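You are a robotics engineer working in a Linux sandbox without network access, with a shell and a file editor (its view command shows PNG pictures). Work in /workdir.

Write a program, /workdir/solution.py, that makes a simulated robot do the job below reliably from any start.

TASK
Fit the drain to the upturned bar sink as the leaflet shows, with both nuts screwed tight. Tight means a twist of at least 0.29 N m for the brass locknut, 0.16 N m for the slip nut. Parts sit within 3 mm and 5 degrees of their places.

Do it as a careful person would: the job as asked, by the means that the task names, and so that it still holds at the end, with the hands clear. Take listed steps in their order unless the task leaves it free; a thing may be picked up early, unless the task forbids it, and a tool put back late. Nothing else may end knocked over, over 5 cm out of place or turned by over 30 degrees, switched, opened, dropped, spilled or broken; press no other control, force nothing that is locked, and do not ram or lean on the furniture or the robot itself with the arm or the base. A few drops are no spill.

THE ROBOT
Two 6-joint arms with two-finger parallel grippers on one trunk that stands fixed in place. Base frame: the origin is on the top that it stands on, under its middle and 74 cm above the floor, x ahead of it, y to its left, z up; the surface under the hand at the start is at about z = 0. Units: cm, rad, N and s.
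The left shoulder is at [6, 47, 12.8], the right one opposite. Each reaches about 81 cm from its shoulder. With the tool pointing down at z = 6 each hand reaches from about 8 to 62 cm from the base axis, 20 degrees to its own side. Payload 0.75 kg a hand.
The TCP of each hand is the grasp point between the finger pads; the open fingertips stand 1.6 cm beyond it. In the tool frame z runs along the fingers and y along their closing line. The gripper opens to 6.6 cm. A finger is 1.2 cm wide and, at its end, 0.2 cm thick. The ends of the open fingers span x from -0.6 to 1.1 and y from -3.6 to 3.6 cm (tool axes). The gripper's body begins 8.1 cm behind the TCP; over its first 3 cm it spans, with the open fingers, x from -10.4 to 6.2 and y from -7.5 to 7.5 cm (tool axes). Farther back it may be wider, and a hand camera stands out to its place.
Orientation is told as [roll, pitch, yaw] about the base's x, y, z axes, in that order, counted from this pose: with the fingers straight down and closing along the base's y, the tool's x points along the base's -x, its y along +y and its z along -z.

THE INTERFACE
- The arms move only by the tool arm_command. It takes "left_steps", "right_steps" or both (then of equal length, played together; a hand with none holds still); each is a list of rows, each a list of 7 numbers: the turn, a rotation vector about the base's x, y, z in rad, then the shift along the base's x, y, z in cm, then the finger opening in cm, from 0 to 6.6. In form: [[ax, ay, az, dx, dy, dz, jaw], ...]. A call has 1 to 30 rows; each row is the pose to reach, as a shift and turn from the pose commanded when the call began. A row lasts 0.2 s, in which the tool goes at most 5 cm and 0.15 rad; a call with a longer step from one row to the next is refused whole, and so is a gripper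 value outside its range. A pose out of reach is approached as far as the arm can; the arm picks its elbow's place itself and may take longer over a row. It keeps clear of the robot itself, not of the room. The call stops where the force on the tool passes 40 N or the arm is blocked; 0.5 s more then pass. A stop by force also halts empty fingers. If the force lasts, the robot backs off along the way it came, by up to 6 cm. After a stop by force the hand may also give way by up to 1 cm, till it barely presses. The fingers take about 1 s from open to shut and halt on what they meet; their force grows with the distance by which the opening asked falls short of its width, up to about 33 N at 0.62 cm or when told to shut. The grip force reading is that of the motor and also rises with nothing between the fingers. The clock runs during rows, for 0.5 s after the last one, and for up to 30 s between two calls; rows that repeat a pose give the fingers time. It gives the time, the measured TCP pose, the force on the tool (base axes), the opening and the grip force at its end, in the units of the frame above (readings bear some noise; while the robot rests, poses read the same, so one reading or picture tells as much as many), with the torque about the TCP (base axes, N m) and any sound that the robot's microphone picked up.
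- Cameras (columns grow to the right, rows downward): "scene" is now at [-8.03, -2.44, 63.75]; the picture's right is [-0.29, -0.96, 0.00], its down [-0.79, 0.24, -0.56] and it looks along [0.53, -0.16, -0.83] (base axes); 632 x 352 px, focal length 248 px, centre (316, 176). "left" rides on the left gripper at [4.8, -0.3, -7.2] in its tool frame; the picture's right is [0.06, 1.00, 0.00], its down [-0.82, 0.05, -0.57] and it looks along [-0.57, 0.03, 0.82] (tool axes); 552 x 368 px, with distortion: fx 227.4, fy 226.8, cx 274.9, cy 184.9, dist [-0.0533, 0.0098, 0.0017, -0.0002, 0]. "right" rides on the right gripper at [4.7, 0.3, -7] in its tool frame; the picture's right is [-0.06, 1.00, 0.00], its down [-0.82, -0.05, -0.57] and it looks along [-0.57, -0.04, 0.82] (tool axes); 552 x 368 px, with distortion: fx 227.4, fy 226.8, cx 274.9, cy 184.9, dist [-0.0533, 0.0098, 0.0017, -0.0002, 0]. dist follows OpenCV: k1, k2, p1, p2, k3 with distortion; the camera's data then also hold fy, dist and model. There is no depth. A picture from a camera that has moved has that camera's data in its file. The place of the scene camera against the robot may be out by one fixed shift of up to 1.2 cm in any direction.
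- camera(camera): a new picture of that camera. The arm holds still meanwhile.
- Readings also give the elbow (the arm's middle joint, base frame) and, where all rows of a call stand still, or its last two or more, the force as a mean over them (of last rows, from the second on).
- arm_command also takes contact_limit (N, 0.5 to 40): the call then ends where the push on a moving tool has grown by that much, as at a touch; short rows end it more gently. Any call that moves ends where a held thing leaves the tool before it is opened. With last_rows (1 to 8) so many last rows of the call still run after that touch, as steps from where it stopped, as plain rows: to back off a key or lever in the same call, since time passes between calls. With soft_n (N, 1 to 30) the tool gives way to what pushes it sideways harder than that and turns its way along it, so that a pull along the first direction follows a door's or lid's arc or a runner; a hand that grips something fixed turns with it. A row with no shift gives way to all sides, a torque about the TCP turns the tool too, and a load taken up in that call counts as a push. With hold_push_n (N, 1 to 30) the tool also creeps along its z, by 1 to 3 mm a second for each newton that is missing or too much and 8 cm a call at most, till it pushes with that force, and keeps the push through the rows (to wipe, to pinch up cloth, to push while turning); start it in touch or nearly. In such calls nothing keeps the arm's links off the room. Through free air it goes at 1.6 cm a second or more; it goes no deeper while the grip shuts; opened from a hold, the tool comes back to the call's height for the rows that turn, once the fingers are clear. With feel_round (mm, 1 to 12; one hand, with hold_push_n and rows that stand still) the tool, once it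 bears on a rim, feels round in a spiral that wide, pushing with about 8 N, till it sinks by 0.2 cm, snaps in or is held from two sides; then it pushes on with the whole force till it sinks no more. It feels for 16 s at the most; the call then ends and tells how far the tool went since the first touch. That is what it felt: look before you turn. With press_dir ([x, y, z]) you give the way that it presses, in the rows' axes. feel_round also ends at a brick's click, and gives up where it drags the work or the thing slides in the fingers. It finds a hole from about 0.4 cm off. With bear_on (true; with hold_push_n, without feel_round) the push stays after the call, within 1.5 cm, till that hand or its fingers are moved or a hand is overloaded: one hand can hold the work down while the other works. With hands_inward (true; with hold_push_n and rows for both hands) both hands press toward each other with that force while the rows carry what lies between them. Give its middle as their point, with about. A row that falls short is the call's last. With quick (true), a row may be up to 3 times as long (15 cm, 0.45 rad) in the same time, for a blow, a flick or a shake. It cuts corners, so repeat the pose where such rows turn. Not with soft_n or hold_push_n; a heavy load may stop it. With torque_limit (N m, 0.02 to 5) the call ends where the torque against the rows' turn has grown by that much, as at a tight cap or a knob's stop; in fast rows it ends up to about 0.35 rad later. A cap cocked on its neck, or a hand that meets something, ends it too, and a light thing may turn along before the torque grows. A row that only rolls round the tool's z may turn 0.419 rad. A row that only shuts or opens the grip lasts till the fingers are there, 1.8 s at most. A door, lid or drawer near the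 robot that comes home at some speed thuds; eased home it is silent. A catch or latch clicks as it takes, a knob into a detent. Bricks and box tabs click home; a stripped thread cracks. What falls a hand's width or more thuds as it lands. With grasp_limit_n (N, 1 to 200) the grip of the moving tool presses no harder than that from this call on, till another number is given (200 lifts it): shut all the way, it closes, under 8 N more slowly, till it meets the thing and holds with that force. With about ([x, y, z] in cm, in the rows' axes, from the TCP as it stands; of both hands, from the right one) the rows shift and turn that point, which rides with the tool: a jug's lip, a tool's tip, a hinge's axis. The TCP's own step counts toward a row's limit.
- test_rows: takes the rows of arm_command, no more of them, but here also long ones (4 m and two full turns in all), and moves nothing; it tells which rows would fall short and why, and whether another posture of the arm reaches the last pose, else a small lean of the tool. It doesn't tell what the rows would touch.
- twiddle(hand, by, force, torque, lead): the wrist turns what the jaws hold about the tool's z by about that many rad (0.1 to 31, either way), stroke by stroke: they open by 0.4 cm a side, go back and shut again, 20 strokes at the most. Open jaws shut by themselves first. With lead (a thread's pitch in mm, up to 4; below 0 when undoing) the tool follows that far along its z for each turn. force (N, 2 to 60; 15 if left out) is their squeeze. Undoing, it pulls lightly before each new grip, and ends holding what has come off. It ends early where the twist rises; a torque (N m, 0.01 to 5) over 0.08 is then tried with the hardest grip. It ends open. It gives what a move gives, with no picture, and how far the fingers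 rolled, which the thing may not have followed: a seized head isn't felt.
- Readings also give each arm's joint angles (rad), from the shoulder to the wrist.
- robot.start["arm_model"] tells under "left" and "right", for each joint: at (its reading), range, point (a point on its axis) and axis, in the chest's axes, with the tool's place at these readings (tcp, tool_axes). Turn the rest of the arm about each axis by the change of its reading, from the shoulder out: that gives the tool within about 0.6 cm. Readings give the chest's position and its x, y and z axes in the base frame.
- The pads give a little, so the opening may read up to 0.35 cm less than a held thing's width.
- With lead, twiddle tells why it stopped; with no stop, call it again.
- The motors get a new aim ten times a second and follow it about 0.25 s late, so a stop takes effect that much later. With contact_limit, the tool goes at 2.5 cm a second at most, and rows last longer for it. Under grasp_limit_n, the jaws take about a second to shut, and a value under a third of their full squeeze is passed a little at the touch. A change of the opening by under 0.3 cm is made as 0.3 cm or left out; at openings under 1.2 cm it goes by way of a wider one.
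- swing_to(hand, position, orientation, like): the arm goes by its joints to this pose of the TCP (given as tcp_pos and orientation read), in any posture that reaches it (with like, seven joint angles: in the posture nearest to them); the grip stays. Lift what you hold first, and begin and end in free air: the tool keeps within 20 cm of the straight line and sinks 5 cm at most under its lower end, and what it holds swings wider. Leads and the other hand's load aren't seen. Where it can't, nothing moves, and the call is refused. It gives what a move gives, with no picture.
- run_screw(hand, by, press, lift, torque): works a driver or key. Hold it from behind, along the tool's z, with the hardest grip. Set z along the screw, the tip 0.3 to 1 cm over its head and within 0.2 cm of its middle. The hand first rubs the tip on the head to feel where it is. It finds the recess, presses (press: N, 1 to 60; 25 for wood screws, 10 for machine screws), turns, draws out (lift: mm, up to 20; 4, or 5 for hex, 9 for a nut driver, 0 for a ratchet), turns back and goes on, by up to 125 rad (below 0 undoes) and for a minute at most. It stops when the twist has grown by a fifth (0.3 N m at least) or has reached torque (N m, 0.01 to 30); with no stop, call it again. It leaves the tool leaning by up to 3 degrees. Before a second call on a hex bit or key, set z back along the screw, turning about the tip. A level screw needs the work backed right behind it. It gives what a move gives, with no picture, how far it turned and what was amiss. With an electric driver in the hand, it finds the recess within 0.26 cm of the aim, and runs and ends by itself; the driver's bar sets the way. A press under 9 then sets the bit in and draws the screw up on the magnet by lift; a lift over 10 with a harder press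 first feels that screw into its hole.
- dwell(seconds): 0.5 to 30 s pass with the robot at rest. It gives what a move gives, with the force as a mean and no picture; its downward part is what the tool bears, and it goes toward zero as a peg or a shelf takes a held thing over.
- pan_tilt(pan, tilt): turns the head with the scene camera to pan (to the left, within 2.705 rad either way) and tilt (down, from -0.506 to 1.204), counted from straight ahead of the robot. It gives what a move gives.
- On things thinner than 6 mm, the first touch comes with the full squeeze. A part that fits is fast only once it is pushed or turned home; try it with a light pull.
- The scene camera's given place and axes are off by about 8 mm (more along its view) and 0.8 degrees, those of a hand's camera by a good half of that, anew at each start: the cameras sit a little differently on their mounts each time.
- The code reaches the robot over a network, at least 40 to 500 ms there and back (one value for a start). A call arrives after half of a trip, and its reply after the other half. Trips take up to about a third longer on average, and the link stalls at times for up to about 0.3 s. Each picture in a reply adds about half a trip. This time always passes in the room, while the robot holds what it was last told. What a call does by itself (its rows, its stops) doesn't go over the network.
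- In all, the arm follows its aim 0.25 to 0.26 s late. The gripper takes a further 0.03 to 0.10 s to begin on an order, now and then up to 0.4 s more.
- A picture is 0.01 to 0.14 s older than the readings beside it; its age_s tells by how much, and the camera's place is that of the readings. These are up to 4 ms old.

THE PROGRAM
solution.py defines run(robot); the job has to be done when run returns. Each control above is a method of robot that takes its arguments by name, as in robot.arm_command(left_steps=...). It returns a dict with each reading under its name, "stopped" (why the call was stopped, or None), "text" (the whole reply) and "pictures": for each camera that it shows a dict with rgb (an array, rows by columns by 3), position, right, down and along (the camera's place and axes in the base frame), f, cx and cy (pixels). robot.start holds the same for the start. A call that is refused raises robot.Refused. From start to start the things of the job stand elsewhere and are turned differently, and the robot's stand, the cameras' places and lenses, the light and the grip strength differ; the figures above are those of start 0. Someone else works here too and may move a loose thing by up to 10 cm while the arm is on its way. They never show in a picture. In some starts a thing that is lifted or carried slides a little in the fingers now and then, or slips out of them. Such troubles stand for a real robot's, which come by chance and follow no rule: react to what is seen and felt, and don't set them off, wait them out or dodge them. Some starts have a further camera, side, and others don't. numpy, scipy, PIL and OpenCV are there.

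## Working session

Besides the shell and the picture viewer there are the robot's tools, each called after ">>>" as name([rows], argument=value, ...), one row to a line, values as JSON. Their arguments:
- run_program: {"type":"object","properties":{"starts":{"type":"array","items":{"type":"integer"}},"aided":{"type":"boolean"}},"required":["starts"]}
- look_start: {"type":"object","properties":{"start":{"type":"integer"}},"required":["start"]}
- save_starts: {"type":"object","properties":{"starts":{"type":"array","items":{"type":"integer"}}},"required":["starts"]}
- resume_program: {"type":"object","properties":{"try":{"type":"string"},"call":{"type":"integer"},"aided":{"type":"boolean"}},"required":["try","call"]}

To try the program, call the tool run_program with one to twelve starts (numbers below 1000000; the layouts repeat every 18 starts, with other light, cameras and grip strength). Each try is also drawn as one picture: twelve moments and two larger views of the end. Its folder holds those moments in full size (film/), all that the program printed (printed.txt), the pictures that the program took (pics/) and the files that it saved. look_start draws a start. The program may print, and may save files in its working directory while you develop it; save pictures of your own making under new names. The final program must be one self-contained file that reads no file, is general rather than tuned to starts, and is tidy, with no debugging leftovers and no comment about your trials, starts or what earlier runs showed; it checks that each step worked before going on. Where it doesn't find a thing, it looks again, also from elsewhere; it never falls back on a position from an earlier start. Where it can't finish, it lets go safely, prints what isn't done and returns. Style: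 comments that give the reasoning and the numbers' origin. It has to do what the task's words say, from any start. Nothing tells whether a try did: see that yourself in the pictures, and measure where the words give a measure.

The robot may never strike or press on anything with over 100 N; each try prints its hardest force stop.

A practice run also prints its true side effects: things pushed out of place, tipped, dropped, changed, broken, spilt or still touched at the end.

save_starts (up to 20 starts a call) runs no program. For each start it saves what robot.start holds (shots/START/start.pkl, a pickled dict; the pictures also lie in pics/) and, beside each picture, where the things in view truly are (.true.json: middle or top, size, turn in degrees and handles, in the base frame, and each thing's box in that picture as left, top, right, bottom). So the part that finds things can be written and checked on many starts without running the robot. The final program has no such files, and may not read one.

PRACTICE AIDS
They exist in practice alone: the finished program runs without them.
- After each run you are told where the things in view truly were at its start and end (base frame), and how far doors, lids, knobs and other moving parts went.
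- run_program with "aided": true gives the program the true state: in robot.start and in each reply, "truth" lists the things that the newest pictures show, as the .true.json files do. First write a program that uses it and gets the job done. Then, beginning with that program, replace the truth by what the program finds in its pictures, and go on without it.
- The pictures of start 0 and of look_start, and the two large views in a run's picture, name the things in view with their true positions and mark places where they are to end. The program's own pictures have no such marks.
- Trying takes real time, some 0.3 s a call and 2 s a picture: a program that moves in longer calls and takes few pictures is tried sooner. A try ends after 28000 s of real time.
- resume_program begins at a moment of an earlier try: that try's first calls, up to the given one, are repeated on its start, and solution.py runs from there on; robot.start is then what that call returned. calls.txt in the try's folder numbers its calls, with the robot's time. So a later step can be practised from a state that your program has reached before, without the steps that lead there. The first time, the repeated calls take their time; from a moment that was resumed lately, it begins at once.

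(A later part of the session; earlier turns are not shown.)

```bash
cd /workdir; cat src/e_cell.py
```

```text
# ------------------------------------------------------------------ workplace

# Poses (x, y, z, azimuth, lean) for the left hand, mirrored for the right: high above
# everything, and turned so that between them they show all of that arm's side.
SURVEY = ((27, 42, 32, 0, 0.1), (27, 44, 28, 1.2, 0.1), (38, 36, 31, 0, 0.3), (42, 16, 32, -0.8, 0.3),
          (28, 12, 33, -1.2, 0.45), (30, 24, 30, -1.2, 0.1), (17, 21, 29, -2.6, 0.1), (27, 38, 30, -2.6, -0.15),
          (26, 44, 27, -2.2, -0.15), (26, 38, 31, -1.0, -0.15))
PARK = (31, 43, 34, 0, 0.1)


def station(arm, x, y, z, azimuth, lean):
    sign = np.sign(arm.shoulder[1])
    return pose(heading(sign * azimuth, lean), (x, sign * y, z))


def aimed_at(point, azimuth, lean, away):
    """The tool's pose that shows a point so many cm from the camera, clear of the fingers."""
    turn = heading(azimuth, lean)
    return pose(turn, point - turn @ [4.75 - away * np.sin(0.3), 0, away * np.cos(0.3) - 7.15])


def spots(shape):
    """Where a shape may stand: the sink between the arms, a part anywhere within their reach."""
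    if shape is STRAINER:
        return lattice(np.arange(12, 48, 0.3), np.arange(-24, 24, 0.3), 0)
    return lattice(np.arange(-8, 72, 0.5), np.arange(-72, 76, 0.5), 0)


def alike(shape, place, marks):
    """Whether a pale thing is known to stand where another pale one is thought to be: they are easily confused."""
    return any(length((place - mark.place)[:2]) < 0.75 * (shape.radius + mark.shape.radius) for mark in marks
               if not {shape.colour, mark.shape.colour} & {"red", "blue", "black"})


class Workplace:
    """The arms and what is known of the table: finding things, and getting about among them."""

    def __init__(self, robot):
        self.robot = robot
        self.arms = [Arm(robot, side) for side in ("left", "right")]
        self.world = World(self.arms)
        self.fixtures = []
        self.load = None

    @property
    def strainer(self):
        return self.world.things[STRAINER].place

    def snap(self, arm):
        view = View(arm, self.robot.camera(camera=arm.side)["pictures"][arm.side])
        self.world.views.append(view)
        return view

    def look(self, arm, learn=True):
        """Take a picture, find in it what should be there, and learn from that."""
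        for old in self.world.views:
            old.forget()
        view = self.snap(arm)
        view.prepare()
        self.world.screen(view)
        if self.load:
            view.blockers.append((self.load.shape, inverse(arm.mount) @ self.load.held))
        if learn:
            self.world.sight_all(view)
            self.world.adjust()
        return view

    def survey(self):
        """Look over the table with both hands; find everything, and calibrate the arms on it."""
        for arm in self.arms:
            arm.go(station(arm, *PARK))
            arm.find_aim()
        for arm in self.arms:
            views = []
            for each in SURVEY:
                # A move that falls short costs only a view: each picture bears the pose that it was taken from.
                arm.go(station(arm, *each))
                views.append(self.snap(arm))
            arm.go(station(arm, *PARK))
            self.world.seat_camera(views)
        self.make_out(self.world.views)

    def make_out(self, views):
        for view in views:
            view.prepare()
        self.gather(views)
        self.world.adjust((1e4, 1e3, 100, 30, 12, 12))
        for _ in range(2):
            for view in views:
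                self.world.screen(view)
                self.world.sight_all(view)
            self.world.adjust((30, 12, 12))
        for shape, mark in self.world.things.items():
            if not any(mark in view.sightings for view in views):
                self.world.remove(shape)
        things = self.world.things
        if STRAINER not in things:
            raise Trouble("the sink's strainer is not to be seen")
        self.add_fixture(views, things[STRAINER], sink_blocks, 0, np.arange(12, 21))
        for shape in (GASKET, RING):
            if shape in things:
                self.add_fixture(views, things[shape], rack_blocks, 1.3, (2.2, 3, 3.7, 6.3))

    def gather(self, views):
        """Mark each shape where the pictures agree best; before calibration they differ by up to 5 cm.

        The clearest case goes first, so that one white part is not taken for the other.
        """
        cases = []
        for shape in (STRAINER,) + PARTS:
            found = sorted(((view, sighting, (view.camera @ sighting.frame)[:3, 3]) for view in views
                            for sighting in view.search(shape, spots(shape), pose(place=Z * shape.rest))
                            if sighting.merit > 0.07),
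                           key=lambda each: each[1].merit)
            for _, _, place in found:
                group = {view: (sighting, at) for view, sighting, at in found if length((at - place)[:2]) < 5}
                # An outline of the wrong size fits only at the wrong height.
                evidence = sum(sighting.merit**2 / (1 + ((at[2] - shape.rest) / 3)**4) for sighting, at in group.values())
                # The strainer has no colour to go by, and scores about a third as high.
                cases.append((evidence * (1 if shape.colour else 3), shape, group))
        for evidence, shape, group in sorted(cases, key=lambda case: -case[0]):
            place = np.r_[np.median([at[:2] for _, at in group.values()], 0), shape.rest]
            if evidence > 0.08 and shape not in self.world.things and not alike(shape, place, self.world.things.values()):
                note("gather", shape.name, evidence, place)
                mark = self.world.add(shape, place, (10, 10, 0.5 if shape is STRAINER else 0.02))
                for view, (sighting, _) in group.items():
                    view.sightings[mark] = sighting

    def add_fixture(self, views, mark, blocks_at, height, radii):
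        """Note the fixture under a mark, turned so that its blocks cover just what is not bare table."""
        points = np.r_[mark.place[:2], height] + np.vstack([revolve((radius, 0), YAWS) for radius in radii])
        covered = np.zeros(len(points))
        for view in views:
            own = carry(inverse(view.camera), points)
            covered += view.in_sight(own) * (0.5 - sample(view.colours["table"], view.project(own)))
        yaw = max(np.arange(0, np.pi, np.pi / 36),
                  key=lambda yaw: covered @ np.clip(0.5 - distance(points, blocks_at(mark.place, yaw)), 0, 1))
        self.fixtures.append((blocks_at, mark, yaw))

    def viewpoint(self, arm, point, turn, lean, away):
        """A pose that shows a point, leaning this much and so far away, or as little more as reach and room need."""
        hand, blocks = hand_points(OPEN), self.blocks() + self.walls(point, 2)
        tools = (aimed_at(point, bearing(arm, point) + turn, each, away + more)
                 for each in np.arange(lean, 1.2, 0.05) for more in (0, 1.5, 3))
        return next((tool for tool in tools if arm.ease(tool) > 0.3 and elbow_room(arm, tool, hand, blocks) > 2), None)

    def study_strainer(self, arm):
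        """Close pictures of the strainer from several sides: they calibrate the arm just where it must be exact."""
        mark, seen = self.world.things[STRAINER], 0
        for turn, lean, away in ((0.6, 0.5, 15), (0, 0.15, 17), (-0.6, 0.5, 15), (0, 0.85, 15)):
            tool = self.viewpoint(arm, self.strainer, turn, lean, away)
            if tool is not None:
                self.travel(arm, tool)
                seen += mark in self.look(arm).sightings
        note("study", arm.side, seen)
        if not seen:
            raise Trouble(f"the {arm.side} hand cannot make out the strainer")

    def hunt(self, shape, near):
        """Find a part that is not where it was: first from the poses that best show that place, then from all."""
        self.world.remove(shape)

        def remoteness(arm, tool):
            own = carry(inverse(tool @ arm.mount), near)
            return length(own / length(own) - [0, -0.25, 0.97]) + 0.02 * length(own)
        stations, tried = [(arm, station(arm, *each)) for arm in self.arms for each in SURVEY], []
        for arm, tool in sorted(stations, key=lambda each: remoteness(*each)):
            arm.jaw = OPEN
            self.travel(arm, tool)
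            if self.follow_up(self.look(arm), shape, tried):
                return
        raise Trouble(f"the {shape.name} is nowhere to be seen")

    def follow_up(self, view, shape, tried):
        """Inspect the place where a picture most likely shows a part, twice at the most.  Tells whether it is there."""
        for merit, frame in self.spot(view, shape, self.perches(shape)):
            point = carry(frame, shape.middle)
            goes = sum(length((point - each)[:2]) < 4 for each in tried)
            if merit > 0.12 and goes < 2:
                tried.append(point)
                return self.inspect(shape, frame, 0.8 * goes)
        return False

    def perches(self, shape):
        """Where a part may have come to lie, each place at the height of the table or of the fixture there."""
        places = spots(shape)
        tops = [each[2] * (distance(places, [each]) < 0) for each in self.fixture_blocks]
        return places + Z * np.max(tops, 0)[:, None]

    def credible(self, view, sighting, slack):
        """Whether a sighted part rests on the table or on something else within so many cm, and is no other thing."""
        shape, frame = sighting.shape, view.camera @ sighting.frame
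        hull = carry(frame, shape.hull)
        tops = [each[2] for each in self.blocks() if distance(hull * [1, 1, 0], [each]).min() < 0]
        return -slack < hull[:, 2].min() < max(tops, default=0) + slack \
            and distance(hull, self.fixture_blocks).min() > -slack - 1.5 \
            and not alike(shape, carry(frame, shape.middle), view.sightings)

    def spot(self, view, shape, places):
        """The poses in which a picture may show a part, with their merits, the likeliest first."""
        found = [each for stance in shape.stances(np.arange(16) * np.pi / 8) for each in view.search(shape, places, stance)]
        # From afar, a part's depth is good to 1.8 cm.
        found = sorted(((each.merit, view.camera @ each.frame) for each in found if self.credible(view, each, 1.8)),
                       key=lambda each: -each[0])
        note("spot", shape.name, [(round(float(m), 2), carry(f, shape.middle).round(1), round(float(tilt(f)), 2)) for m, f in found[:4]])
        debug_view(view, [(shape, inverse(view.camera) @ f) for m, f in found[:1]])
        return found

    def inspect(self, shape, guess, first_turn):
        """Look at a likely place from close by.  Tells whether the part is there."""
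        point = carry(guess, shape.middle)
        for arm in sorted(self.arms, key=lambda arm: length(arm.shoulder - point)):
            # Till it is known better, it is in the way as it seems to lie.
            self.world.add(shape, guess[:3, 3], (2, 2, 2), guess[:3, :3])
            tools = (self.viewpoint(arm, point, turn, 0.15, shape.close_up) for turn in (first_turn, -0.8, 0, 1.6, -1.6, 3))
            tool = next((each for each in tools if each is not None), None)
            if tool is not None:
                arm.jaw = OPEN
                self.travel(arm, tool)
            self.world.remove(shape)
            if tool is not None:
                return self.identify(self.look(arm), shape, point)
        return False

    def identify(self, view, shape, point):
        """Mark a part just as a close picture shows it near a point: upright, propped up, on its side or upside down."""
        places = self.perches(shape)
        seeds = [frame for _, frame in self.spot(view, shape, places[length((places - point)[:, :2]) < 4])[:3]]
        seeds += [shape.reverse(seed) for seed in seeds[:2] if shape.two_ended]
        found = [view.find_tipped(shape, inverse(view.camera) @ seed, 1.0, 0.7) for seed in seeds]
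        note("identify", [each and (round(float(each.quality), 2), round(float(tilt(view.camera @ each.frame)), 2), carry(view.camera @ each.frame, shape.middle).round(1), self.credible(view, each, 0.6)) for each in found])
        best = max((each for each in found if each and self.credible(view, each, 0.6)),
                   key=lambda each: each.quality, default=None)
        debug_view(view, [(shape, best.frame)] if best else [])
        if best is None:
            return False
        frame = view.camera @ best.frame
        self.mark(shape, shape.reverse(frame) if frame[2, 2] < 0 and not shape.two_ended else frame)
        self.world.sight_all(view)
        self.world.adjust()
        return True

    def mark(self, shape, frame):
        """Note a part's pose, as upright and as on the table where it is so within a close picture's errors."""
        if tilt(frame) > 0.055:
            self.world.add(shape, frame[:3, 3], (1, 1, 1), frame[:3, :3])
        elif frame[2, 3] > 0.35:
            self.world.add(shape, frame[:3, 3], (1, 1, 0.3))
        else:
            self.world.add(shape, frame[:3, 3] * [1, 1, 0], (1, 1, 0.02))

    @property
    def fixture_blocks(self):
        return [each for blocks_at, mark, yaw in self.fixtures for each in blocks_at(mark.place, yaw)]

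    def blocks(self, but=None):
        """All obstacles; but for one mark, and for whatever is threaded on one axis with it."""
        return OWN_BLOCKS + self.fixture_blocks + [mark.drum for mark in self.world.things.values()
                                                   if but is None or length((mark.place - but.place)[:2]) > 1]

    def walls(self, point, radius):
        """The bench ends 41 cm behind the sink and 67 cm to each side, maybe at walls; those lie beyond any part."""
        if STRAINER not in self.world.things:
            return []
        back, side = np.maximum((41, 67), np.abs(point - self.strainer)[:2] + radius + 0.5) + 100
        return [block(self.strainer + shift, 200, 0, (100, 100)) for shift in (X * back, Y * side, -Y * side)]

    @property
    def summit(self):
        """The height of the highest thing on the table."""
        return max([STRAINER.rest] + [each[2] for each in self.blocks()[len(OWN_BLOCKS):]])

    def travel(self, arm, goal):
        """Up over everything, across, and down; the other arm makes way first."""
        for other in self.arms:
            if other is not arm:
                self.park(other)
        self.fly(arm, goal)

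    def park(self, arm):
        if length(arm.tool[:3, 3] - station(arm, *PARK)[:3, 3]) > 3:
            self.fly(arm, station(arm, *PARK))

    def fly(self, arm, goal):
        hand, blocks = hand_points(arm.jaw), self.blocks() + self.walls(goal[:3, 3], 8)
        if self.load:
            hand = np.vstack([hand, carry(self.load.held, self.load.shape.hull[::2])])
        # The hand, and whatever hangs below it, passes a good 3 cm over the summit.
        height = self.summit + 3.4 - min((hand @ tool[2, :3]).min() for tool in (arm.tool, goal))
        if not arm.sure and arm.go(raised(arm, arm.tool_at(arm.aimed), height + 2)):
            arm.find_aim()
        first, last = raised(arm, arm.tool_at(arm.aimed), height), raised(arm, goal, height)
        routes = [[first, last]]
        if leeway(arm, routes[0], hand, blocks) < 1:
            routes += [[first, raised(arm, station(arm, *each), height), last] for each in (PARK,) + SURVEY[2:7]]
        route = max(routes, key=lambda route: leeway(arm, route, hand, blocks) - 0.05 * len(route))
        if not arm.sure and arm.go(*route):
            arm.find_aim()
            route = []
        if not (arm.sure and arm.go(*route, goal)):
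            raise Mishap(f"the {self.load.shape.name} slipped out of the fingers" if self.load and not self.load.pinched
                         else f"the {arm.side} arm was stopped on its way")
```

```bash
cd /workdir; cat src/f_job.py src/g_run.py
```

```text
# ----------------------------------------------------------------------- job

GOES = 15
# What it costs to set a part down and take it again, in the planner's terms.
DETOUR = 3


class Load:
    """A part in a hand, and its pose in the tool's axes."""

    def __init__(self, arm, task, held):
        self.arm, self.task, self.shape, self.held = arm, task, task.shape, held
        self.gripped_turn = held[:3, :3]

    @property
    def frame(self):
        return self.arm.tool @ self.held

    @property
    def pinched(self):
        """Whether the jaws stand at the part's width; the pads give by up to 0.35 cm, and nuts have corners."""
        return -0.6 < self.arm.reading("opening") - self.task.width < 0.4


class Wrench:
    """A hand astride a nut, which it turns about the nut's upright axis; a growing roll screws it down."""

    def __init__(self, arm, place):
        self.arm, self.place, self.roll, self.lean = arm, place.copy(), 0.0, 0.0
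        self.sweep, self.brisk = 1.5, 0.4
        # A hand that cannot stand upright here leans, and then the whole arm has to swing round the nut.
        while self.lean < 0.6 and min(arm.ease(self.tool(roll, self.lean)) for roll in (-self.sweep, self.sweep)) < 0.24:
            self.lean, self.sweep, self.brisk = self.lean + 0.05, 1.0, 0.13

    def tool(self, roll, lean, lift=0.0):
        turn = heading(bearing(self.arm, self.place) - roll, lean)
        return pose(turn, self.place + Z * (0.35 + lift) - turn[:, 2] * TIP_DEPTH)

    def way_in(self, clear):
        """Poses that bring the open fingers from a clear height to the nut: leaning, which reaches farther."""
        above = self.tool(0, max(self.lean, 0.5), 1.6)
        return [backed(above, clear), above, self.tool(0, max(self.lean, 0.15), 1.4), self.tool(0, self.lean)]

    def leave(self, clear):
        for tool in self.way_in(clear)[-2::-1]:
            self.arm.nudge(tool, stride=1.0)

    def turn(self, roll, step):
        rolls = np.linspace(self.roll, roll, int(np.ceil(abs(roll - self.roll) / step)) + 1)
        through = self.arm.play([self.arm.centred(self.tool(each, self.lean)) for each in rolls])
        self.roll = roll if through else spin_of(self.tool(0, self.lean)[:3, :3] @ self.arm.tool[:3, :3].T)[2]
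        note("turn", self.roll, "lag", self.arm.aimed[5] - self.arm.angles[5], self.arm.reading("wrist_torque"), self.arm.reading("contact_force"), self.arm.tool[:3, 3] - self.tool(self.roll, self.lean)[:3, 3], self.arm.reading("opening"))

    def tighten(self, twist):
        """Turn in short steps for the rest of a stroke.  Tells whether the nut came to bear the twist."""
        # The wrist's own friction is up to 0.1 N m of the reading, and single readings chatter.
        least, borne, step = twist + 0.15, 0, 0.15
        while self.roll < self.sweep + 0.3 * (borne > 0):
            self.turn(self.roll + step, 0.05)
            torque = self.arm.reading("wrist_torque")[2]
            borne = borne + 1 if torque > least else 0
            if borne == 4:
                return True
            # Shorter steps once the nut bites, and next to none when it bears half as much again.
            step = 0.15 if torque < 0.22 else 0.05 if torque < 1.5 * least else 0.004
        return False


def persist(step, *arguments):
    """Do a step; after a mishap, have another go from how things then stand."""
    for attempt in range(GOES):
        try:
            return step(*arguments)
        except Mishap as mishap:
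            note("MISHAP", mishap)
            if attempt == GOES - 1:
                raise Trouble(f"{mishap}, and {GOES} goes have not helped") from None
            print(f"Going at it again: {mishap}.")


class Job(Workplace):
    def __init__(self, robot):
        super().__init__(robot)
        self.last_seen, self.failed, self.puts = {}, {shape: [] for shape in PARTS}, Counter()

    def prepare(self):
        self.survey()
        for arm in self.arms[::-1]:
            persist(self.study_strainer, arm)
        # Nothing is put on before all the parts are known to be there.
        for shape in PARTS:
            if shape not in self.world.things:
                persist(self.hunt, shape, self.strainer * [1, 1, 0])

    def fit(self, task):
        """Bring one part to its place."""
        shape = task.shape
        if self.load and not self.load.pinched:
            self.lose()
        if not self.load:
            if shape not in self.world.things:
                self.hunt(shape, self.last_seen[shape])
            if self.seated(task, self.world.things[shape].frame, task.rest):
                return
            self.pick(task)
        arm = self.load.arm
        self.put()
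        frame = persist(self.examine, arm, task, task.rest)
        if frame is None:
            self.world.remove(shape)
            raise Mishap(f"the {shape.name} is not on the strainer")
        if not self.seated(task, frame, task.rest):
            # The locknut looks the same from both sides, but upside down it slides past its thread.
            inverted = shape is LOCKNUT and frame[2, 3] < self.strainer[2] + task.rest - 0.45
            frame = shape.reverse(frame) if inverted else frame
            self.world.add(shape, frame[:3, 3], (1, 1, 1), frame[:3, :3])
            raise Mishap(f"the {shape.name} " + ("is upside down" if inverted else "does not sit in its place"))

    def lose(self):
        self.last_seen[self.load.shape] = self.load.frame[:3, 3] * [1, 1, 0]
        self.load = None

    def sight_part(self, view, mark):
        """A part's pose by a close picture, or None if it is not there as marked."""
        shape = mark.shape
        if mark in view.sightings:
            return pose(place=self.world.local_place(view, mark))
        # The two ends of a part that lies on its side are easily taken for one another.
        ends = [mark.frame] + [shape.reverse(mark.frame)] * (mark.fallen and shape.two_ended)
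        found = [view.find_tipped(shape, inverse(view.camera) @ end, 1.0) for end in ends]
        note("ends", [each and (each.quality, (view.camera @ each.frame)[:3, 2]) for each in found])
        best = max(filter(None, found), key=lambda each: each.quality + 0.04 * (each is found[0]), default=None)
        if best is None:
            return None
        frame = view.camera @ best.frame
        # A part that has left its mark may be moving still, so it is looked at anew.
        if stray(mark.frame, frame, shape) > (1.2 if mark.fallen else 0.5) or best is not found[0]:
            self.mark(shape, frame)
            raise Mishap(f"the {shape.name} does not lie as it seemed to")
        return frame

    def planner(self, task, mark=None):
        walls = self.walls(mark.drum[:3], mark.drum[3]) if mark else self.walls(self.strainer, 0)
        return Planner(task, self.strainer, self.blocks(but=mark) + walls)

    def choose_grasp(self, task, mark):
        """A grasp with which the part can be put on; or else one with which it can be laid down in a better way."""
        planner, failed = self.planner(task, mark), self.failed[task.shape]
        cost, *grasp = planner.best_grasp(self.arms, mark, planner.delivery, failed)
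        if cost > DETOUR + 1:
            other_cost, *other = planner.best_grasp(self.arms, mark, planner.stopover, failed)
            note("detour?", cost, other_cost)
            if other_cost + DETOUR < cost:
                return other
        if cost == np.inf:
            raise Trouble(f"no hand can take the {task.shape.name} where it lies")
        note("cost", cost)
        return grasp

    def pick(self, task):
        shape, mark = task.shape, self.world.things[task.shape]
        arm, held, yaw, opening = self.choose_grasp(task, mark)
        note("plan", shape.name, mark.place, arm.side, np.arctan2(*inverse(held)[::2, 2] * [1, -1]), yaw, opening, tilt(mark.frame))
        grasp, clear = grasp_on(mark.frame, held, yaw), mark.top + STAND_OFF
        # It counts as failed until the part is in the fingers.
        self.failed[shape].append(grasp[:3, :3])
        arm.jaw = opening
        self.travel(arm, backed(grasp, clear))
        view = self.look(arm)
        self.last_seen[shape] = mark.place.copy()
        frame = self.sight_part(view, mark)
        debug_view(view, [(shape, inverse(view.camera) @ (mark.frame if frame is None else frame))]) if frame is None or mark.fallen else None
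        if frame is None:
            self.world.remove(shape)
            self.failed[shape].clear()
            self.follow_up(view, shape, [])
            raise Mishap(f"the {shape.name} is not where it was")
        grasp = grasp_on(frame, held, yaw)
        for tool, sideways, upward in ((backed(grasp, mark.top + 0.7), 0.07, 0.3), (grasp, 0.1, 0.1)):
            miss = arm.settle(tool, sideways, upward) if arm.nudge(tool) else np.ones(3)
            if length(miss[:2]) > 0.3 or abs(miss[2]) > upward + 0.25:
                note("miss", miss)
                arm.go(backed(grasp, clear), stride=1.5)
                arm.sure = False
                raise Mishap(f"the fingers did not get down to the {shape.name}")
        arm.set_jaw(0, task.force)
        note("grip", shape.name, miss, arm.tool[:3, 3] - grasp[:3, 3], arm.reading("opening"), arm.reading("grasp_force"))
        self.world.remove(shape)
        load = Load(arm, task, held)
        if not load.pinched:
            arm.set_jaw(opening)
            arm.go(backed(grasp, clear), stride=1.5)
            raise Mishap(f"the fingers missed the {shape.name}")
        self.load = load
        self.failed[shape].clear()
        # Straight up if the arm can, since that is the way that brushes against nothing.
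        lifted = moved(grasp, Z * (backed(grasp, clear) - grasp)[2, 3])
        arm.nudge(lifted if arm.ease(lifted) > 0.17 else backed(grasp, clear), stride=1.0)
        self.check_load(self.look(arm))

    def check_load(self, view):
        """Measure how the part sits in the fingers now.  Gives how far it has slid, in cm."""
        load, mount = self.load, self.load.arm.mount
        if not load.pinched:
            debug_view(view, [])
            raise Mishap(f"the {load.shape.name} slipped out of the fingers")
        sighting = view.find_held(load.shape, load.held, load.gripped_turn)
        debug_view(view, [(load.shape, sighting.frame if sighting else inverse(mount) @ load.held)])
        # Where the strainer hides the part, the jaws alone vouch for it.
        if sighting is None:
            note("held not seen")
            return 0.0
        before, load.held = load.held, mount @ sighting.frame
        note("held", difference(before, load.held, load.shape), sighting.quality)
        return stray(before, load.held, load.shape)

    def put(self):
        load = self.load
        arm, task = load.arm, load.task
        base = self.world.things[task.base]
        cost, yaw = self.planner(task).delivery(arm, load.held)
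        if cost == np.inf:
            self.set_down()
            raise Mishap(f"the {task.shape.name} had to be set down for a better grasp")
        # If the part has not gone on where the pictures say, try a little way round about.
        self.puts[task.shape] += 1
        offset = 0.12 * (self.puts[task.shape] > 2) * spin(Z * 2.1 * self.puts[task.shape]) @ X

        def over(height):
            return tool_for(load.held, np.r_[base.place[:2], self.strainer[2] + height] + offset, yaw)
        # First to one side, where the camera sees past the part to what it goes on.
        hover, aside = over(task.entry + HOVER), 0 if task.by_wall else task.shape.radius + 2.5
        try:
            self.travel(arm, max((moved(hover, hover[:3, 1] * side * aside) for side in (-1, 1)), key=arm.ease))
            self.check_load(self.look(arm))
            note("axis", base.place, base in self.world.views[-1].sightings)
            if arm.ease(over(task.entry + HOVER)) < 0.12:
                raise Mishap(f"the {task.shape.name} has slid in the fingers")
            arm.nudge(over(task.entry + HOVER), stride=1.0)
            if not self.lower(over):
                arm.nudge(over(task.entry + HOVER))
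                raise Mishap(f"the {task.shape.name} would not slide on")
        except Mishap:
            # A part that slips out right over its place has most likely dropped into it.
            if load.pinched or length((load.frame[:3, 3] - base.place)[:2]) > 2:
                raise
        arm.set_jaw(task.width + 0.6 if task.by_wall else task.opening)
        self.load = None
        self.last_seen[task.shape] = base.place * [1, 1, 0]
        self.world.add(task.shape, self.strainer + Z * task.rest, (0.15, 0.15, 0.3))
        # Out along the fingers till they are over everything; straight up where one of them is inside a ring.
        tool, clear = arm.tool, self.summit + 2
        arm.nudge(moved(tool, Z * (backed(tool, clear) - tool)[2, 3]) if task.by_wall else backed(tool, clear))

    def lower(self, over):
        """Slide the held part down its axis in short steps.  Tells whether a picture then shows it all the way on."""
        load = self.load
        arm, task = load.arm, load.task
        top, loose = task.entry + 0.6, task.loose
        for _ in range(3):
            arm.nudge(over(top))
            arm.settle(over(top), upward=0.2)
            note("over", arm.tool[:3, 3] - over(top)[:3, 3])
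            if self.check_load(self.look(arm, learn=False)) < 0.15:
                break
        if task.shape is WASHER:
            # It is no wider than the strainer's mouth, so the fingertips have to stop short of that.
            loose = max(loose, 0.1 - carry(inverse(load.held), TIP_CORNERS)[:, 2].min())
        for height in np.linspace(top, loose, int(np.ceil((top - loose) / 0.8)) + 1)[1:]:
            # Where it catches, it is rocked a little to each side.
            for rock in (0 * X, X, Y, -X, -Y):
                if not load.pinched:
                    raise Mishap(f"the {task.shape.name} slipped out of the fingers")
                if not arm.sure:
                    return False
                arm.nudge(moved(over(height), 0.15 * rock))
                miss = arm.settle(moved(over(height), 0.15 * rock), sideways=0.12, upward=0.25, goes=3)
                note("down", height, miss, arm.reading("contact_force"))
                if miss[2] < 0.29:
                    break
            else:
                return False
        for _ in range(3):
            self.check_load(self.look(arm, learn=False))
            miss = load.frame[:3, 3] - (over(loose) @ load.held)[:3, 3]
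            note("let go?", loose, miss, tilt(load.frame))
            # A part that has been pushed up in the fingers is caught; more pushing would squeeze it out.
            if miss[2] > 0.33 or not arm.sure:
                break
            if length(miss[:2]) < (0.15 if loose > -0.2 and task.shape is WASHER else 0.3) and tilt(load.frame) < 0.07:
                return True
            arm.nudge(over(loose))
            arm.settle(over(loose), sideways=0.07, upward=0.25, goes=3)
        return False

    def set_down(self):
        """Leave the held part on a free spot of the table, as nearly upright as the hand can."""
        load, arm, shape = self.load, self.load.arm, self.load.shape
        cost, tool = self.planner(load.task).stopover(arm, load.held)
        note("stopover", cost, (tool @ load.held)[:3, 3], tilt(tool @ load.held), np.pi - tilt(tool))
        if cost == np.inf:
            raise Trouble(f"there is no way to set the {shape.name} down")
        frame, above = tool @ load.held, Z * (shape.top + shape.radius + 1)
        self.travel(arm, moved(tool, above))
        self.check_load(self.look(arm))
        tool = frame @ inverse(load.held)
        tool = moved(tool, Z * shortfall(tool, hand_points(load.task.opening)))
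        if arm.nudge(tool, stride=1.0):
            arm.settle(tool, goes=3)
        arm.set_jaw(load.task.opening)
        self.lose()
        self.mark(shape, frame)
        arm.nudge(moved(tool, above), stride=1.0)

    def seated(self, task, frame, height):
        """The task's 3 mm and 5 degrees; sideways the strainer itself keeps a part that is down within 1.5 mm."""
        miss = frame[:3, 3] - self.strainer - Z * height
        # The rings are seen from farther off, and the cup and the locknut will show that they lie flat.
        return length(miss[:2]) < 0.35 and abs(miss[2]) < (0.45 if task.by_wall else 0.27) and tilt(frame) < 0.07

    def examine(self, arm, task, height):
        """The pose of a part on the sink, or None; if it does not seem seated, it is looked at from other sides too."""
        shape, mark, best = task.shape, self.world.things[task.shape], (0, None)
        for turn, lean in ((0, 0.3), (0.5, 0.3), (-0.5, 0.3), (0, 0.7)):
            tool = self.viewpoint(arm, mark.place + Z * (shape.top if shape.top > 3 else 0), turn, lean, shape.close_up)
            if tool is None:
                continue
            arm.jaw = OPEN
            self.travel(arm, tool)
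            view = self.look(arm)
            sighting = view.sightings.get(mark) or view.find_tipped(shape, inverse(view.camera) @ mark.frame, 0.9)
            debug_view(view, [(shape, sighting.frame if sighting else inverse(view.camera) @ mark.frame)])
            note("seat", shape.name, sighting and ((view.camera @ sighting.frame)[:3, 3] - self.strainer - Z * height, tilt(view.camera @ sighting.frame), sighting.quality, mark in view.sightings))
            if sighting and self.seated(task, view.camera @ sighting.frame, height):
                return view.camera @ sighting.frame
            if sighting and sighting.quality > best[0]:
                best = sighting.quality, view.camera @ sighting.frame
        return best[1]

    def screw(self, task):
        """Run a nut down its thread stroke by stroke, then tighten it."""
        shape, mark = task.shape, self.world.things[task.shape]
        pitch, home, twist = task.thread
        # The nearer arm; of two that are about as near, the one that is already there.
        arm = min(self.arms, key=lambda each: length(each.shoulder - mark.place) + 0.02 * length(each.tool[:3, 3] - mark.place))
        wrench, clear = Wrench(arm, mark.place), self.summit + 2.5
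        note("screw", arm.side, wrench.lean, arm.ease(wrench.tool(wrench.sweep, wrench.lean)))
        arm.jaw = OPEN
        self.travel(arm, wrench.way_in(clear)[0])
        wrench.place = self.world.local_place(self.look(arm), mark)
        for tool in wrench.way_in(clear)[1:]:
            arm.nudge(tool)
            miss = arm.settle(tool, goes=3)
            note("in", miss)
        if length(miss) > 0.4 or not arm.sure:
            wrench.leave(clear)
            raise Mishap(f"the fingers did not get astride the {shape.name}")
        heights, tight = [], False
        # It ends when the nut is tight, or when four strokes have not brought it down by one stroke's worth.
        while not tight and arm.sure and (len(heights) < 5 or heights[-5] - heights[-1] > pitch * wrench.sweep / np.pi):
            wrench.turn(-wrench.sweep, wrench.brisk)
            view = self.look(arm, learn=False)
            sighting = view.find(shape, inverse(view.camera) @ pose(place=wrench.place), 0.3)
            if sighting:
                wrench.place[2] = (view.camera @ sighting.frame)[2, 3]
                note("nut", (view.camera @ sighting.frame)[:3, 3] - self.strainer, tilt(view.camera @ sighting.frame), sighting.quality)
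            heights.append(max(wrench.place[2] - self.strainer[2], home - 0.2))
            # Briskly and with a light grip while the seat is surely some way off: the picture is good to 0.04 cm.
            free = min((heights[-1] - home - 0.06) / pitch * 2 * np.pi, 2 * wrench.sweep)
            if free > 0.5:
                arm.set_jaw(0, 12)
                wrench.turn(free - wrench.sweep, wrench.brisk)
            if wrench.roll < wrench.sweep - 0.2:
                arm.set_jaw(0)
                tight = wrench.tighten(twist)
            wrench.place[2] -= pitch * (wrench.roll + wrench.sweep) / (2 * np.pi)
            arm.set_jaw(OPEN)
        wrench.turn(0, wrench.brisk)
        wrench.leave(clear)
        self.world.add(shape, wrench.place, (0.3, 0.3, 0.3))
        if not tight:
            raise Mishap(f"the {shape.name} turns without coming tight")
        frame = persist(self.examine, arm, task, home)
        if frame is None or not self.seated(task, frame, home):
            raise Trouble(f"the {shape.name} is tight, but is not seen at the end of its thread")

    def finish(self):
        """Let go of anything still held, and take both hands clear."""
        try:
            if self.load and self.load.pinched:
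                self.set_down()
            self.load = None
            for arm in self.arms:
                if arm.jaw == 0:
                    arm.set_jaw(OPEN)
                self.park(arm)
        except (Trouble, self.robot.Refused) as trouble:
            print(f"The hands may not be clear: {trouble}.")


def run(robot):
    job = Job(robot)
    steps = [("find the parts", job.prepare)]
    for task in TASKS:
        steps.append((f"put on the {task.shape.name}", partial(persist, job.fit, task)))
        if task.thread:
            steps.append((f"screw the {task.shape.name} tight", partial(persist, job.screw, task)))
    for count, (name, step) in enumerate(steps):
        try:
            step()
        except Exception as trouble:
            # Whatever went wrong, the hands are still to be taken clear.
            print(f"Could not {name}: {trouble}.\nNot done: {', '.join(name for name, _ in steps[count:])}.")
            break
    else:
        print("The drain is fitted: each part was seen in its place, and both nuts are tight.")
    job.finish()
```

```bash
cd /workdir; cat dev/hooks.py dev/r1.py dev/r5.py dev/ld.py; cat dev/t44.py dev/t45.py dev/t42.py dev/t40.py dev/t41.py
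```

```text
# ------------------------------------------------------------------ dev hooks
import pickle,time,os,sys,traceback
np.set_printoptions(precision=3,suppress=True,linewidth=200)
T0=time.time(); NPIC=[0]; ROBOT=[None]
LOG=[None]
def log(*a):
    if LOG[0] is None: LOG[0]=sys.stdout if os.environ.get('OFFLINE') else open('log.txt','w')
    print(*a,file=LOG[0],flush=True)
def note(*a): log('  [c%d %ds]'%(ROBOT[0].calls,time.time()-T0),*[round(float(x),3) if isinstance(x,(float,np.floating)) else x for x in a])
def debug_view(view,items):
    im=cv2.resize(np.clip(255*(np.clip(view.image[:,:,::-1],0,255)/255.)**0.8,0,255).astype(np.uint8),None,fx=2,fy=2,interpolation=cv2.INTER_CUBIC)
    for shape,fr in items:
        for u in view.project(view.template(shape,fr,5)[0]): cv2.circle(im,tuple(int(a) for a in np.round((u+.5)*2-.5)),1,(0,255,0),-1)
    cv2.imwrite('dbg_%03d.jpg'%ROBOT[0].calls,im[::-1,::-1])
class Counted:
    def __init__(s,r,calls): s.r=r; s.calls=calls; s.start=r.start; s.Refused=r.Refused; s.truth={}; s.seen(r.start)
    def seen(s,reply):
        for t in reply.get('truth') or []:
            o=s.truth.get(t['name'])
            if o and (np.linalg.norm(np.subtract(o['centre'],t['centre']))>0.8 or abs(o['tilt']-t['tilt'])>2): log('      truth c%d'%s.calls,t['name'],t['centre'],t['tilt'])
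            elif o: continue
            s.truth[t['name']]=t
    def __getattr__(s,n):
        f=getattr(s.r,n)
        def g(**k):
            s.calls+=1; reply=f(**k); s.seen(reply)
            if reply.get('stopped') or 'out of reach' in reply.get('text',''): note('STOPPED',n,reply.get('stopped'),reply['text'][:300].replace('\n',' | '))
            return reply
        return g
NAMED={k:v for k,v in list(globals().items()) if isinstance(v,Shape) or isinstance(v,type) and v.__module__==Shape.__module__ or k in ('sink_blocks','rack_blocks')}
NAMED.update({'task%d'%i:t for i,t in enumerate(TASKS)})
class P(pickle.Pickler):
    def persistent_id(s,o):
        if o is ROBOT[0]: return 'robot'
        if isinstance(o,(Shape,type,Task,type(sink_blocks))):
            for k,v in NAMED.items():
                if v is o: return k
class U(pickle.Unpickler):
    def persistent_load(s,k): return ROBOT[0] if k=='robot' else NAMED[k]
def save(job,tag):
    for v in job.world.views: v.forget()
    for a in job.arms: a.reply={k:v for k,v in a.reply.items() if k!='pictures'}
    with open('ck_%s.pkl'%tag,'wb') as f: P(f).dump((job,ROBOT[0].calls))
    note('CHECKPOINT',tag)
def begin(robot,path=None):
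    ROBOT[0]=Counted(robot,0)
    if path is None: return Job(ROBOT[0])
    job,ROBOT[0].calls=U(open('/workdir/runs/'+path,'rb')).load()
    for m in job.world.marks:
        if not hasattr(m,'turn'): m.turn,m.fallen=np.eye(3),False
    if not hasattr(job,'failed'): job.failed={s:[] for s in PARTS}
    return job
def report(job):
    for sh,m in job.world.things.items(): note(sh.name,m.place,sum(m in v.sightings for v in job.world.views))
def report(job):
    for sh,m in job.world.things.items(): note(sh.name,m.place,sum(m in v.sightings for v in job.world.views))
def work(job,first=0,screwed=True):
    try:
        for k,task in list(enumerate(TASKS))[first:]:
            if k>first or screwed:
                persist(job.fit,task); save(job,'%d'%(k+1))
            if task.thread: persist(job.screw,task); save(job,'%ds'%(k+1))
        print('ALL DONE'); note('ALL DONE')
    except Trouble as t:
        print('TROUBLE',t); note('TROUBLE',t); save(job,'trouble')
    job.finish()
def run(robot):
    job=begin(robot)
    job.prepare(); report(job); save(job,'0')
    work(job)
def take(job,task):
    def step():
        if job.load and not job.load.pinched: job.lose()
        if not job.load:
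            if task.shape not in job.world.things: job.hunt(task.shape,job.last_seen[task.shape])
            job.pick(task)
        if job.planner(task).delivery(job.load.arm,job.load.held)[0]==np.inf:
            job.set_down(); raise Mishap('set down for a better grasp')
    persist(step)
def fling(job,task,rng):
    L=job.load; arm=L.arm; k=int(rng.integers(3,17)); rows=arm.rows; where=[None]
    def bad(path):
        R=rows(path)
        for r in R[k:]: r[6]=min(task.width+1.6,OPEN)
        where[0]=(arm.tool_at(path[min(k,len(path)-1)])@L.held)[:3,3]
        return R[:k+2]
    cost,yaw=job.planner(task).delivery(arm,L.held)
    hover=tool_for(L.held,job.strainer+Z*(task.entry+HOVER),yaw); aside=0 if task.by_wall else task.shape.radius+2.5
    goal=max((moved(hover,hover[:3,1]*side*aside) for side in (-1,1)),key=arm.ease)
    def cut(path,finer=True):
        arm.command(bad(path[:30])); arm.aim=arm.aim_for(path[min(k+1,len(path)-1,29)]) if arm.sure else arm.aim; return True
    for o in job.arms:
        if o is not arm: job.park(o)
    if not arm.sure: return None
    arm.play=cut
    try: job.fly(arm,goal)
    except Mishap: pass
    finally: del arm.play
    arm.set_jaw(OPEN); job.lose(); job.robot.dwell(seconds=3)
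    return k,where[0]
def tru(sh):
    t=[v for k,v in ROBOT[0].truth.items() if sh.name in k]; return t and (t[0]['centre'],t[0]['tilt'])
def run(robot):
    job=begin(robot); rng=np.random.default_rng(int(abs(robot.start['left_tcp_pos'][0])*1000))
    job.prepare(); report(job); save(job,'0'); dead=set(); n=0
    for i in list(rng.permutation(7))+list(rng.permutation([2,3,5,6])):
        task=TASKS[i]; sh=task.shape
        if sh in dead: continue
        try:
            take(job,task)
            r=fling(job,task,rng)
            if r is None: job.set_down(); continue
            try: persist(job.hunt,sh,job.last_seen[sh])
            finally:
                m=job.world.things.get(sh); n+=1
                note('DROP',sh.name,r[0],'from',r[1].round(0),'true',tru(sh),'seen',m and (carry(m.frame,Z*sh.top/2).round(1),round(np.degrees(tilt(m.frame)))),'sink',job.strainer.round(0)); save(job,'d%d'%n)
            take(job,task); note('RETAKEN',sh.name,tru(sh),np.degrees(tilt(job.load.frame)))
            job.set_down()
        except Exception as t:
            note('FAILED',sh.name,repr(t))
            if not (isinstance(t,Mishap) and 'slipped' in str(t)): dead.add(sh)
            if not isinstance(t,Trouble): log(traceback.format_exc())
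            if job.load: job.load.arm.set_jaw(OPEN); job.lose()
    job.finish()
import os; os.environ['OFFLINE']='1'
import pickle,sys,time,glob,json
for f in sorted(glob.glob('/workdir/src/[a-f]_*.py'))+['/workdir/dev/hooks.py']: exec(compile(open(f).read(),f,'exec'))
class Rb: pass
r=Rb(); r.start=pickle.load(open('/workdir/shots/0/start.pkl','rb')); r.Refused=Exception
def load(path): return begin(r,path)
def offline_view(job,base,opening=6.6):
    pic=json.load(open(base+'.json')); pic['rgb']=cv2.imread(base+'.png')[:,:,::-1]
    arm=job.arms[base.endswith('right')]; tool=told_pose(pic)@inverse(squared_up(np.mean(arm.told_mounts,0)))
    arm.reply=dict(arm.reply); arm.reply[arm.side+'_tcp_pos']=tool[:3,3]; arm.reply[arm.side+'_opening']=opening
    arm.reply[arm.side+'_orientation']=Rotation.from_matrix(tool[:3,:3]@heading(0).T).as_euler('xyz')
    v=View(arm,pic); v.prepare(); job.world.screen(v); return v
def pics(run,first=0): return [f[:-4] for f in sorted(glob.glob(f'/workdir/runs/{run}/pics/*.png')) if int(f.split('/')[-1][:3])>=first and 'scene' not in f]
# features of all identify candidates
exec(open('/workdir/dev/ld.py').read())
import re
def debug_view(*a): pass
def note(*a): pass
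def picmap(run):
    cams=[int(l.split()[0]) for l in open(f'/workdir/runs/{run}/calls.txt') if 'camera' in l]
    P=[f[:-4] for f in sorted(glob.glob(f'/workdir/runs/{run}/pics/*.png')) if int(f.split('/')[-1][:3])>=1]
    assert len(P)==len(cams); return dict(zip(cams,P))
def ck_after(run,c):
    cks=[(int(m[1]),m[2]) for m in re.finditer(r'\[c(\d+) \d+s\] CHECKPOINT (\S+)',open(f'/workdir/runs/{run}/log.txt').read())]
    return f'{run}/ck_%s.pkl'%([t for k,t in cks if k>=c] or [cks[-1][1]])[0]
def case(row):
    name,run,c,_,b,t,sp=row; sh=[s for s in PARTS if s.name==name][0]
    job=load(ck_after(run,c)); job.load=None; job.world.remove(sh); v=offline_view(job,picmap(run)[c]); job.world.sight_all(v); job.world.views.append(v)
    return job,v,sh
if __name__=='__main__':
  rows=pickle.load(open('tmp/ident.pkl','rb')); out=[]
  for row in rows[int(sys.argv[1])::2]:
    name,run,c,_,b,t,sp=row
    if not sp or (b is not None and t is not None and b[1]<0.03 and row[3]>0.62 and name!='locknut' and c%3): continue
    job,v,sh=case(row); point=sp[0][1]; places=job.perches(sh)
    seeds=[f for _,f in job.spot(v,sh,places[length((places-point)[:,:2])<4])[:3]]
    seeds+=[sh.reverse(s) for s in seeds[:2] if sh.two_ended]
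    for s in seeds:
        g=v.find_tipped(sh,inverse(v.camera)@s,1.0,0.7)
        if not g: continue
        f=v.camera@g.frame; P,T,share=v.template(sh,g.frame)
        es=v.edge_score(v.project(P),v.normals(P,T))
        cols=[]
        for pts in sh.patches(inverse(g.frame)[:3,3]):
            pts=carry(g.frame,pts); pts=pts[v.in_sight(pts,sh)]
            cols+=[float(sample(v.colours[k],v.project(pts)).mean()) if len(pts) else 0 for k in (sh.colour,'table')]
        out.append(dict(name=name,run=run,c=c,q=float(g.quality),share=float(share),es=float(es),cols=cols,tilt=tilt(f),mid=carry(f,Z*sh.top/2),low=carry(f,sh.hull)[:,2].min(),cred=bool(job.credible(v,g,0.6)),t=t,n=len(P),frame=g.frame))
    pickle.dump(out,open('tmp/feat%s.pkl'%sys.argv[1],'wb'))
import pickle,numpy as np
D=pickle.load(open('tmp/feat0.pkl','rb'))+pickle.load(open('tmp/feat1.pkl','rb'))
print(len(D),sorted({d['run'][-3:] for d in D}))
def ok(d):
    t=d['t']
    if t is None: return False
    a=np.degrees(d['tilt']); b=t[1]
    if d['name'] not in ('tailpiece','slip nut','pressure cup'): a=min(a,180-a); b=min(b,180-b)
    return np.linalg.norm(d['mid']-t[0])<1.8 and abs(a-b)<12
for name in sorted({d['name'] for d in D}):
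    print(name)
    for good in (True,False):
        S=[d for d in D if d['name']==name and ok(d)==good and d['cred']]
        seen=set(); L=[]
        for d in sorted(S,key=lambda d:-d['q']*d['es']):
            if (d['run'],d['c']) in seen: continue
            seen.add((d['run'],d['c'])); L.append(d)
        for d in (L[::-1][:7] if good else L[:9]):
            near=d['t'] is not None and np.linalg.norm(d['mid']-d['t'][0])<3
            print('   ','T' if good else 'F',d['run'][-3:],d['c'],'q%.2f es%.2f sh%.2f'%(d['q'],d['es'],d['share']),'col',np.round(d['cols'],2),'tilt %.2f low %.1f'%(d['tilt'],d['low']),'n',d['n'],'near' if near and not good else '')
__name__='m'
exec(open('/workdir/dev/t27.py').read())
job,views,truth=survey_job(sys.argv[1]); sh=TAILPIECE
print(truth[sh])
ims=[]
for k,v in enumerate(views):
    f=v.search(sh,spots(sh),pose(place=Z*sh.rest))
    print(k,v.arm.table_tone,[(round(float(s.merit),2),round(float(s.quality),2),(v.camera@s.frame)[:3,3].round(1).tolist()) for s in f])
    if k in (15,16,18,19): ims.append(np.hstack([v.image[::-1,::-1,::-1],np.dstack([v.colours['white'],v.colours['steel'],1-v.colours['table']])[::-1,::-1]*255]))
cv2.imwrite('tmp/m.png',np.vstack(ims))
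job.make_out(views); print(job.world.things.keys().__len__())
# spot/identify on the pictures of hard drops
exec(open('/workdir/dev/ld.py').read())
import re
def debug_view(*a): pass
def note(*a): pass
def drops(run):
    cams=[int(l.split()[0]) for l in open(f'/workdir/runs/{run}/calls.txt') if 'camera' in l]
    P=[f[:-4] for f in sorted(glob.glob(f'/workdir/runs/{run}/pics/*.png')) if int(f.split('/')[-1][:3])>=1]
    assert len(P)==len(cams),(len(P),len(cams))
    n=0; last=0; tr={}
    for l in open(f'/workdir/runs/{run}/log.txt'):
        m=re.match(r'  \[c(\d+) \d+s\] held',l)
        if m: last=int(m[1])
        m=re.match(r'      truth c(\d+) (.*) \[(.*)\] (\S+)',l)
        if m: tr[m[2]]=(np.array(m[3].split(','),float),float(m[4]))
        m=re.match(r'  \[c(\d+) \d+s\] DROP (.*?) \d+ from',l)
        if m:
            n+=1; c=int(m[1]); sh=[s for s in PARTS if s.name==m[2]][0]
            yield c,n,sh,[(k,p) for k,p in zip(cams,P) if last<k<=c and 'scene' not in p],[v for k,v in tr.items() if sh.name in k]
if __name__=='__main__':
  for a in sys.argv[1:]:
    st,cc=a.split(':'); run='022_start'+st
    for c,n,sh,ps,t in drops(run):
        if c!=int(cc): continue
        print('==',a,sh.name,t,len(ps),flush=True)
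        job=load(f'{run}/ck_d{n}.pkl'); job.world.remove(sh)
        for k,p in ps[:5]:
            t0=time.time(); v=offline_view(job,p); job.world.sight_all(v)
            f=job.spot(v,sh,job.perches(sh))
            print('  ',k,p[-9:],'dist %.0f'%length(v.camera[:3,3]-t[0][0]),[(round(float(m),2),carry(fr,Z*sh.top/2).round(1).tolist(),round(np.degrees(tilt(fr)))) for m,fr in f[:3]],'%.0fs'%(time.time()-t0),flush=True)
            if f and length(v.camera[:3,3]-t[0][0])<26:
                job.world.views.append(v)
                ok=job.identify(v,sh,carry(f[0][1],sh.middle)); m=job.world.things.get(sh)
                print('      identify',ok,m and (carry(m.frame,Z*sh.top/2).round(1),round(np.degrees(tilt(m.frame)))),flush=True); job.world.remove(sh)
# plans for lying parts
exec(open('/workdir/dev/ld.py').read())
def note(*a): pass
def chain(job,task,frame):
    sh=task.shape; job.mark(sh,frame)
    for hop in range(4):
        mark=job.world.things[sh]; t=time.time()
        try: arm,held,yaw,op=job.choose_grasp(task,mark)
        except Trouble as e: print('    FAIL',e,'%.0fs'%(time.time()-t)); return
        job.world.remove(sh); c=job.planner(task).delivery(arm,held)[0]
        print('    ',arm.side,'lean %.2f'%np.arctan2(*inverse(held)[::2, 2] * [1, -1]),'tool tilt %.2f'%(np.pi-tilt(grasp_on(mark.frame,held,yaw))),op,'deliver %.2f'%c,'%.0fs'%(time.time()-t),flush=True)
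        if c<np.inf: return
        c,tool=job.planner(task).stopover(arm,held); f=tool@held; print('       stop %.2f'%c,f[:3,3].round(1),round(tilt(f),2)); job.mark(sh,f)
if __name__=='__main__':
  rng=np.random.default_rng(int(sys.argv[1]))
  for run,ti,p,ang in eval(sys.argv[2]):
    for az in (rng.uniform(0,6.28,2) if 0.1<ang<3 else [0]):
        job=load(run+'/ck_0.pkl'); task=TASKS[ti]; sh=task.shape
        for t in TASKS[:ti]: job.world.add(t.shape,job.strainer+Z*t.rest,(1,1,1))
        turn=tipped(az,ang); f=pose(turn,np.r_[p[:2],0]-turn@sh.middle*[1,1,0]+Z*((p[2] if len(p)>2 else 0)-(sh.hull@turn[2]).min()))
        print(run,sh.name,p,ang,round(az,2),'sink',job.strainer.round(0),flush=True); chain(job,task,f)
```

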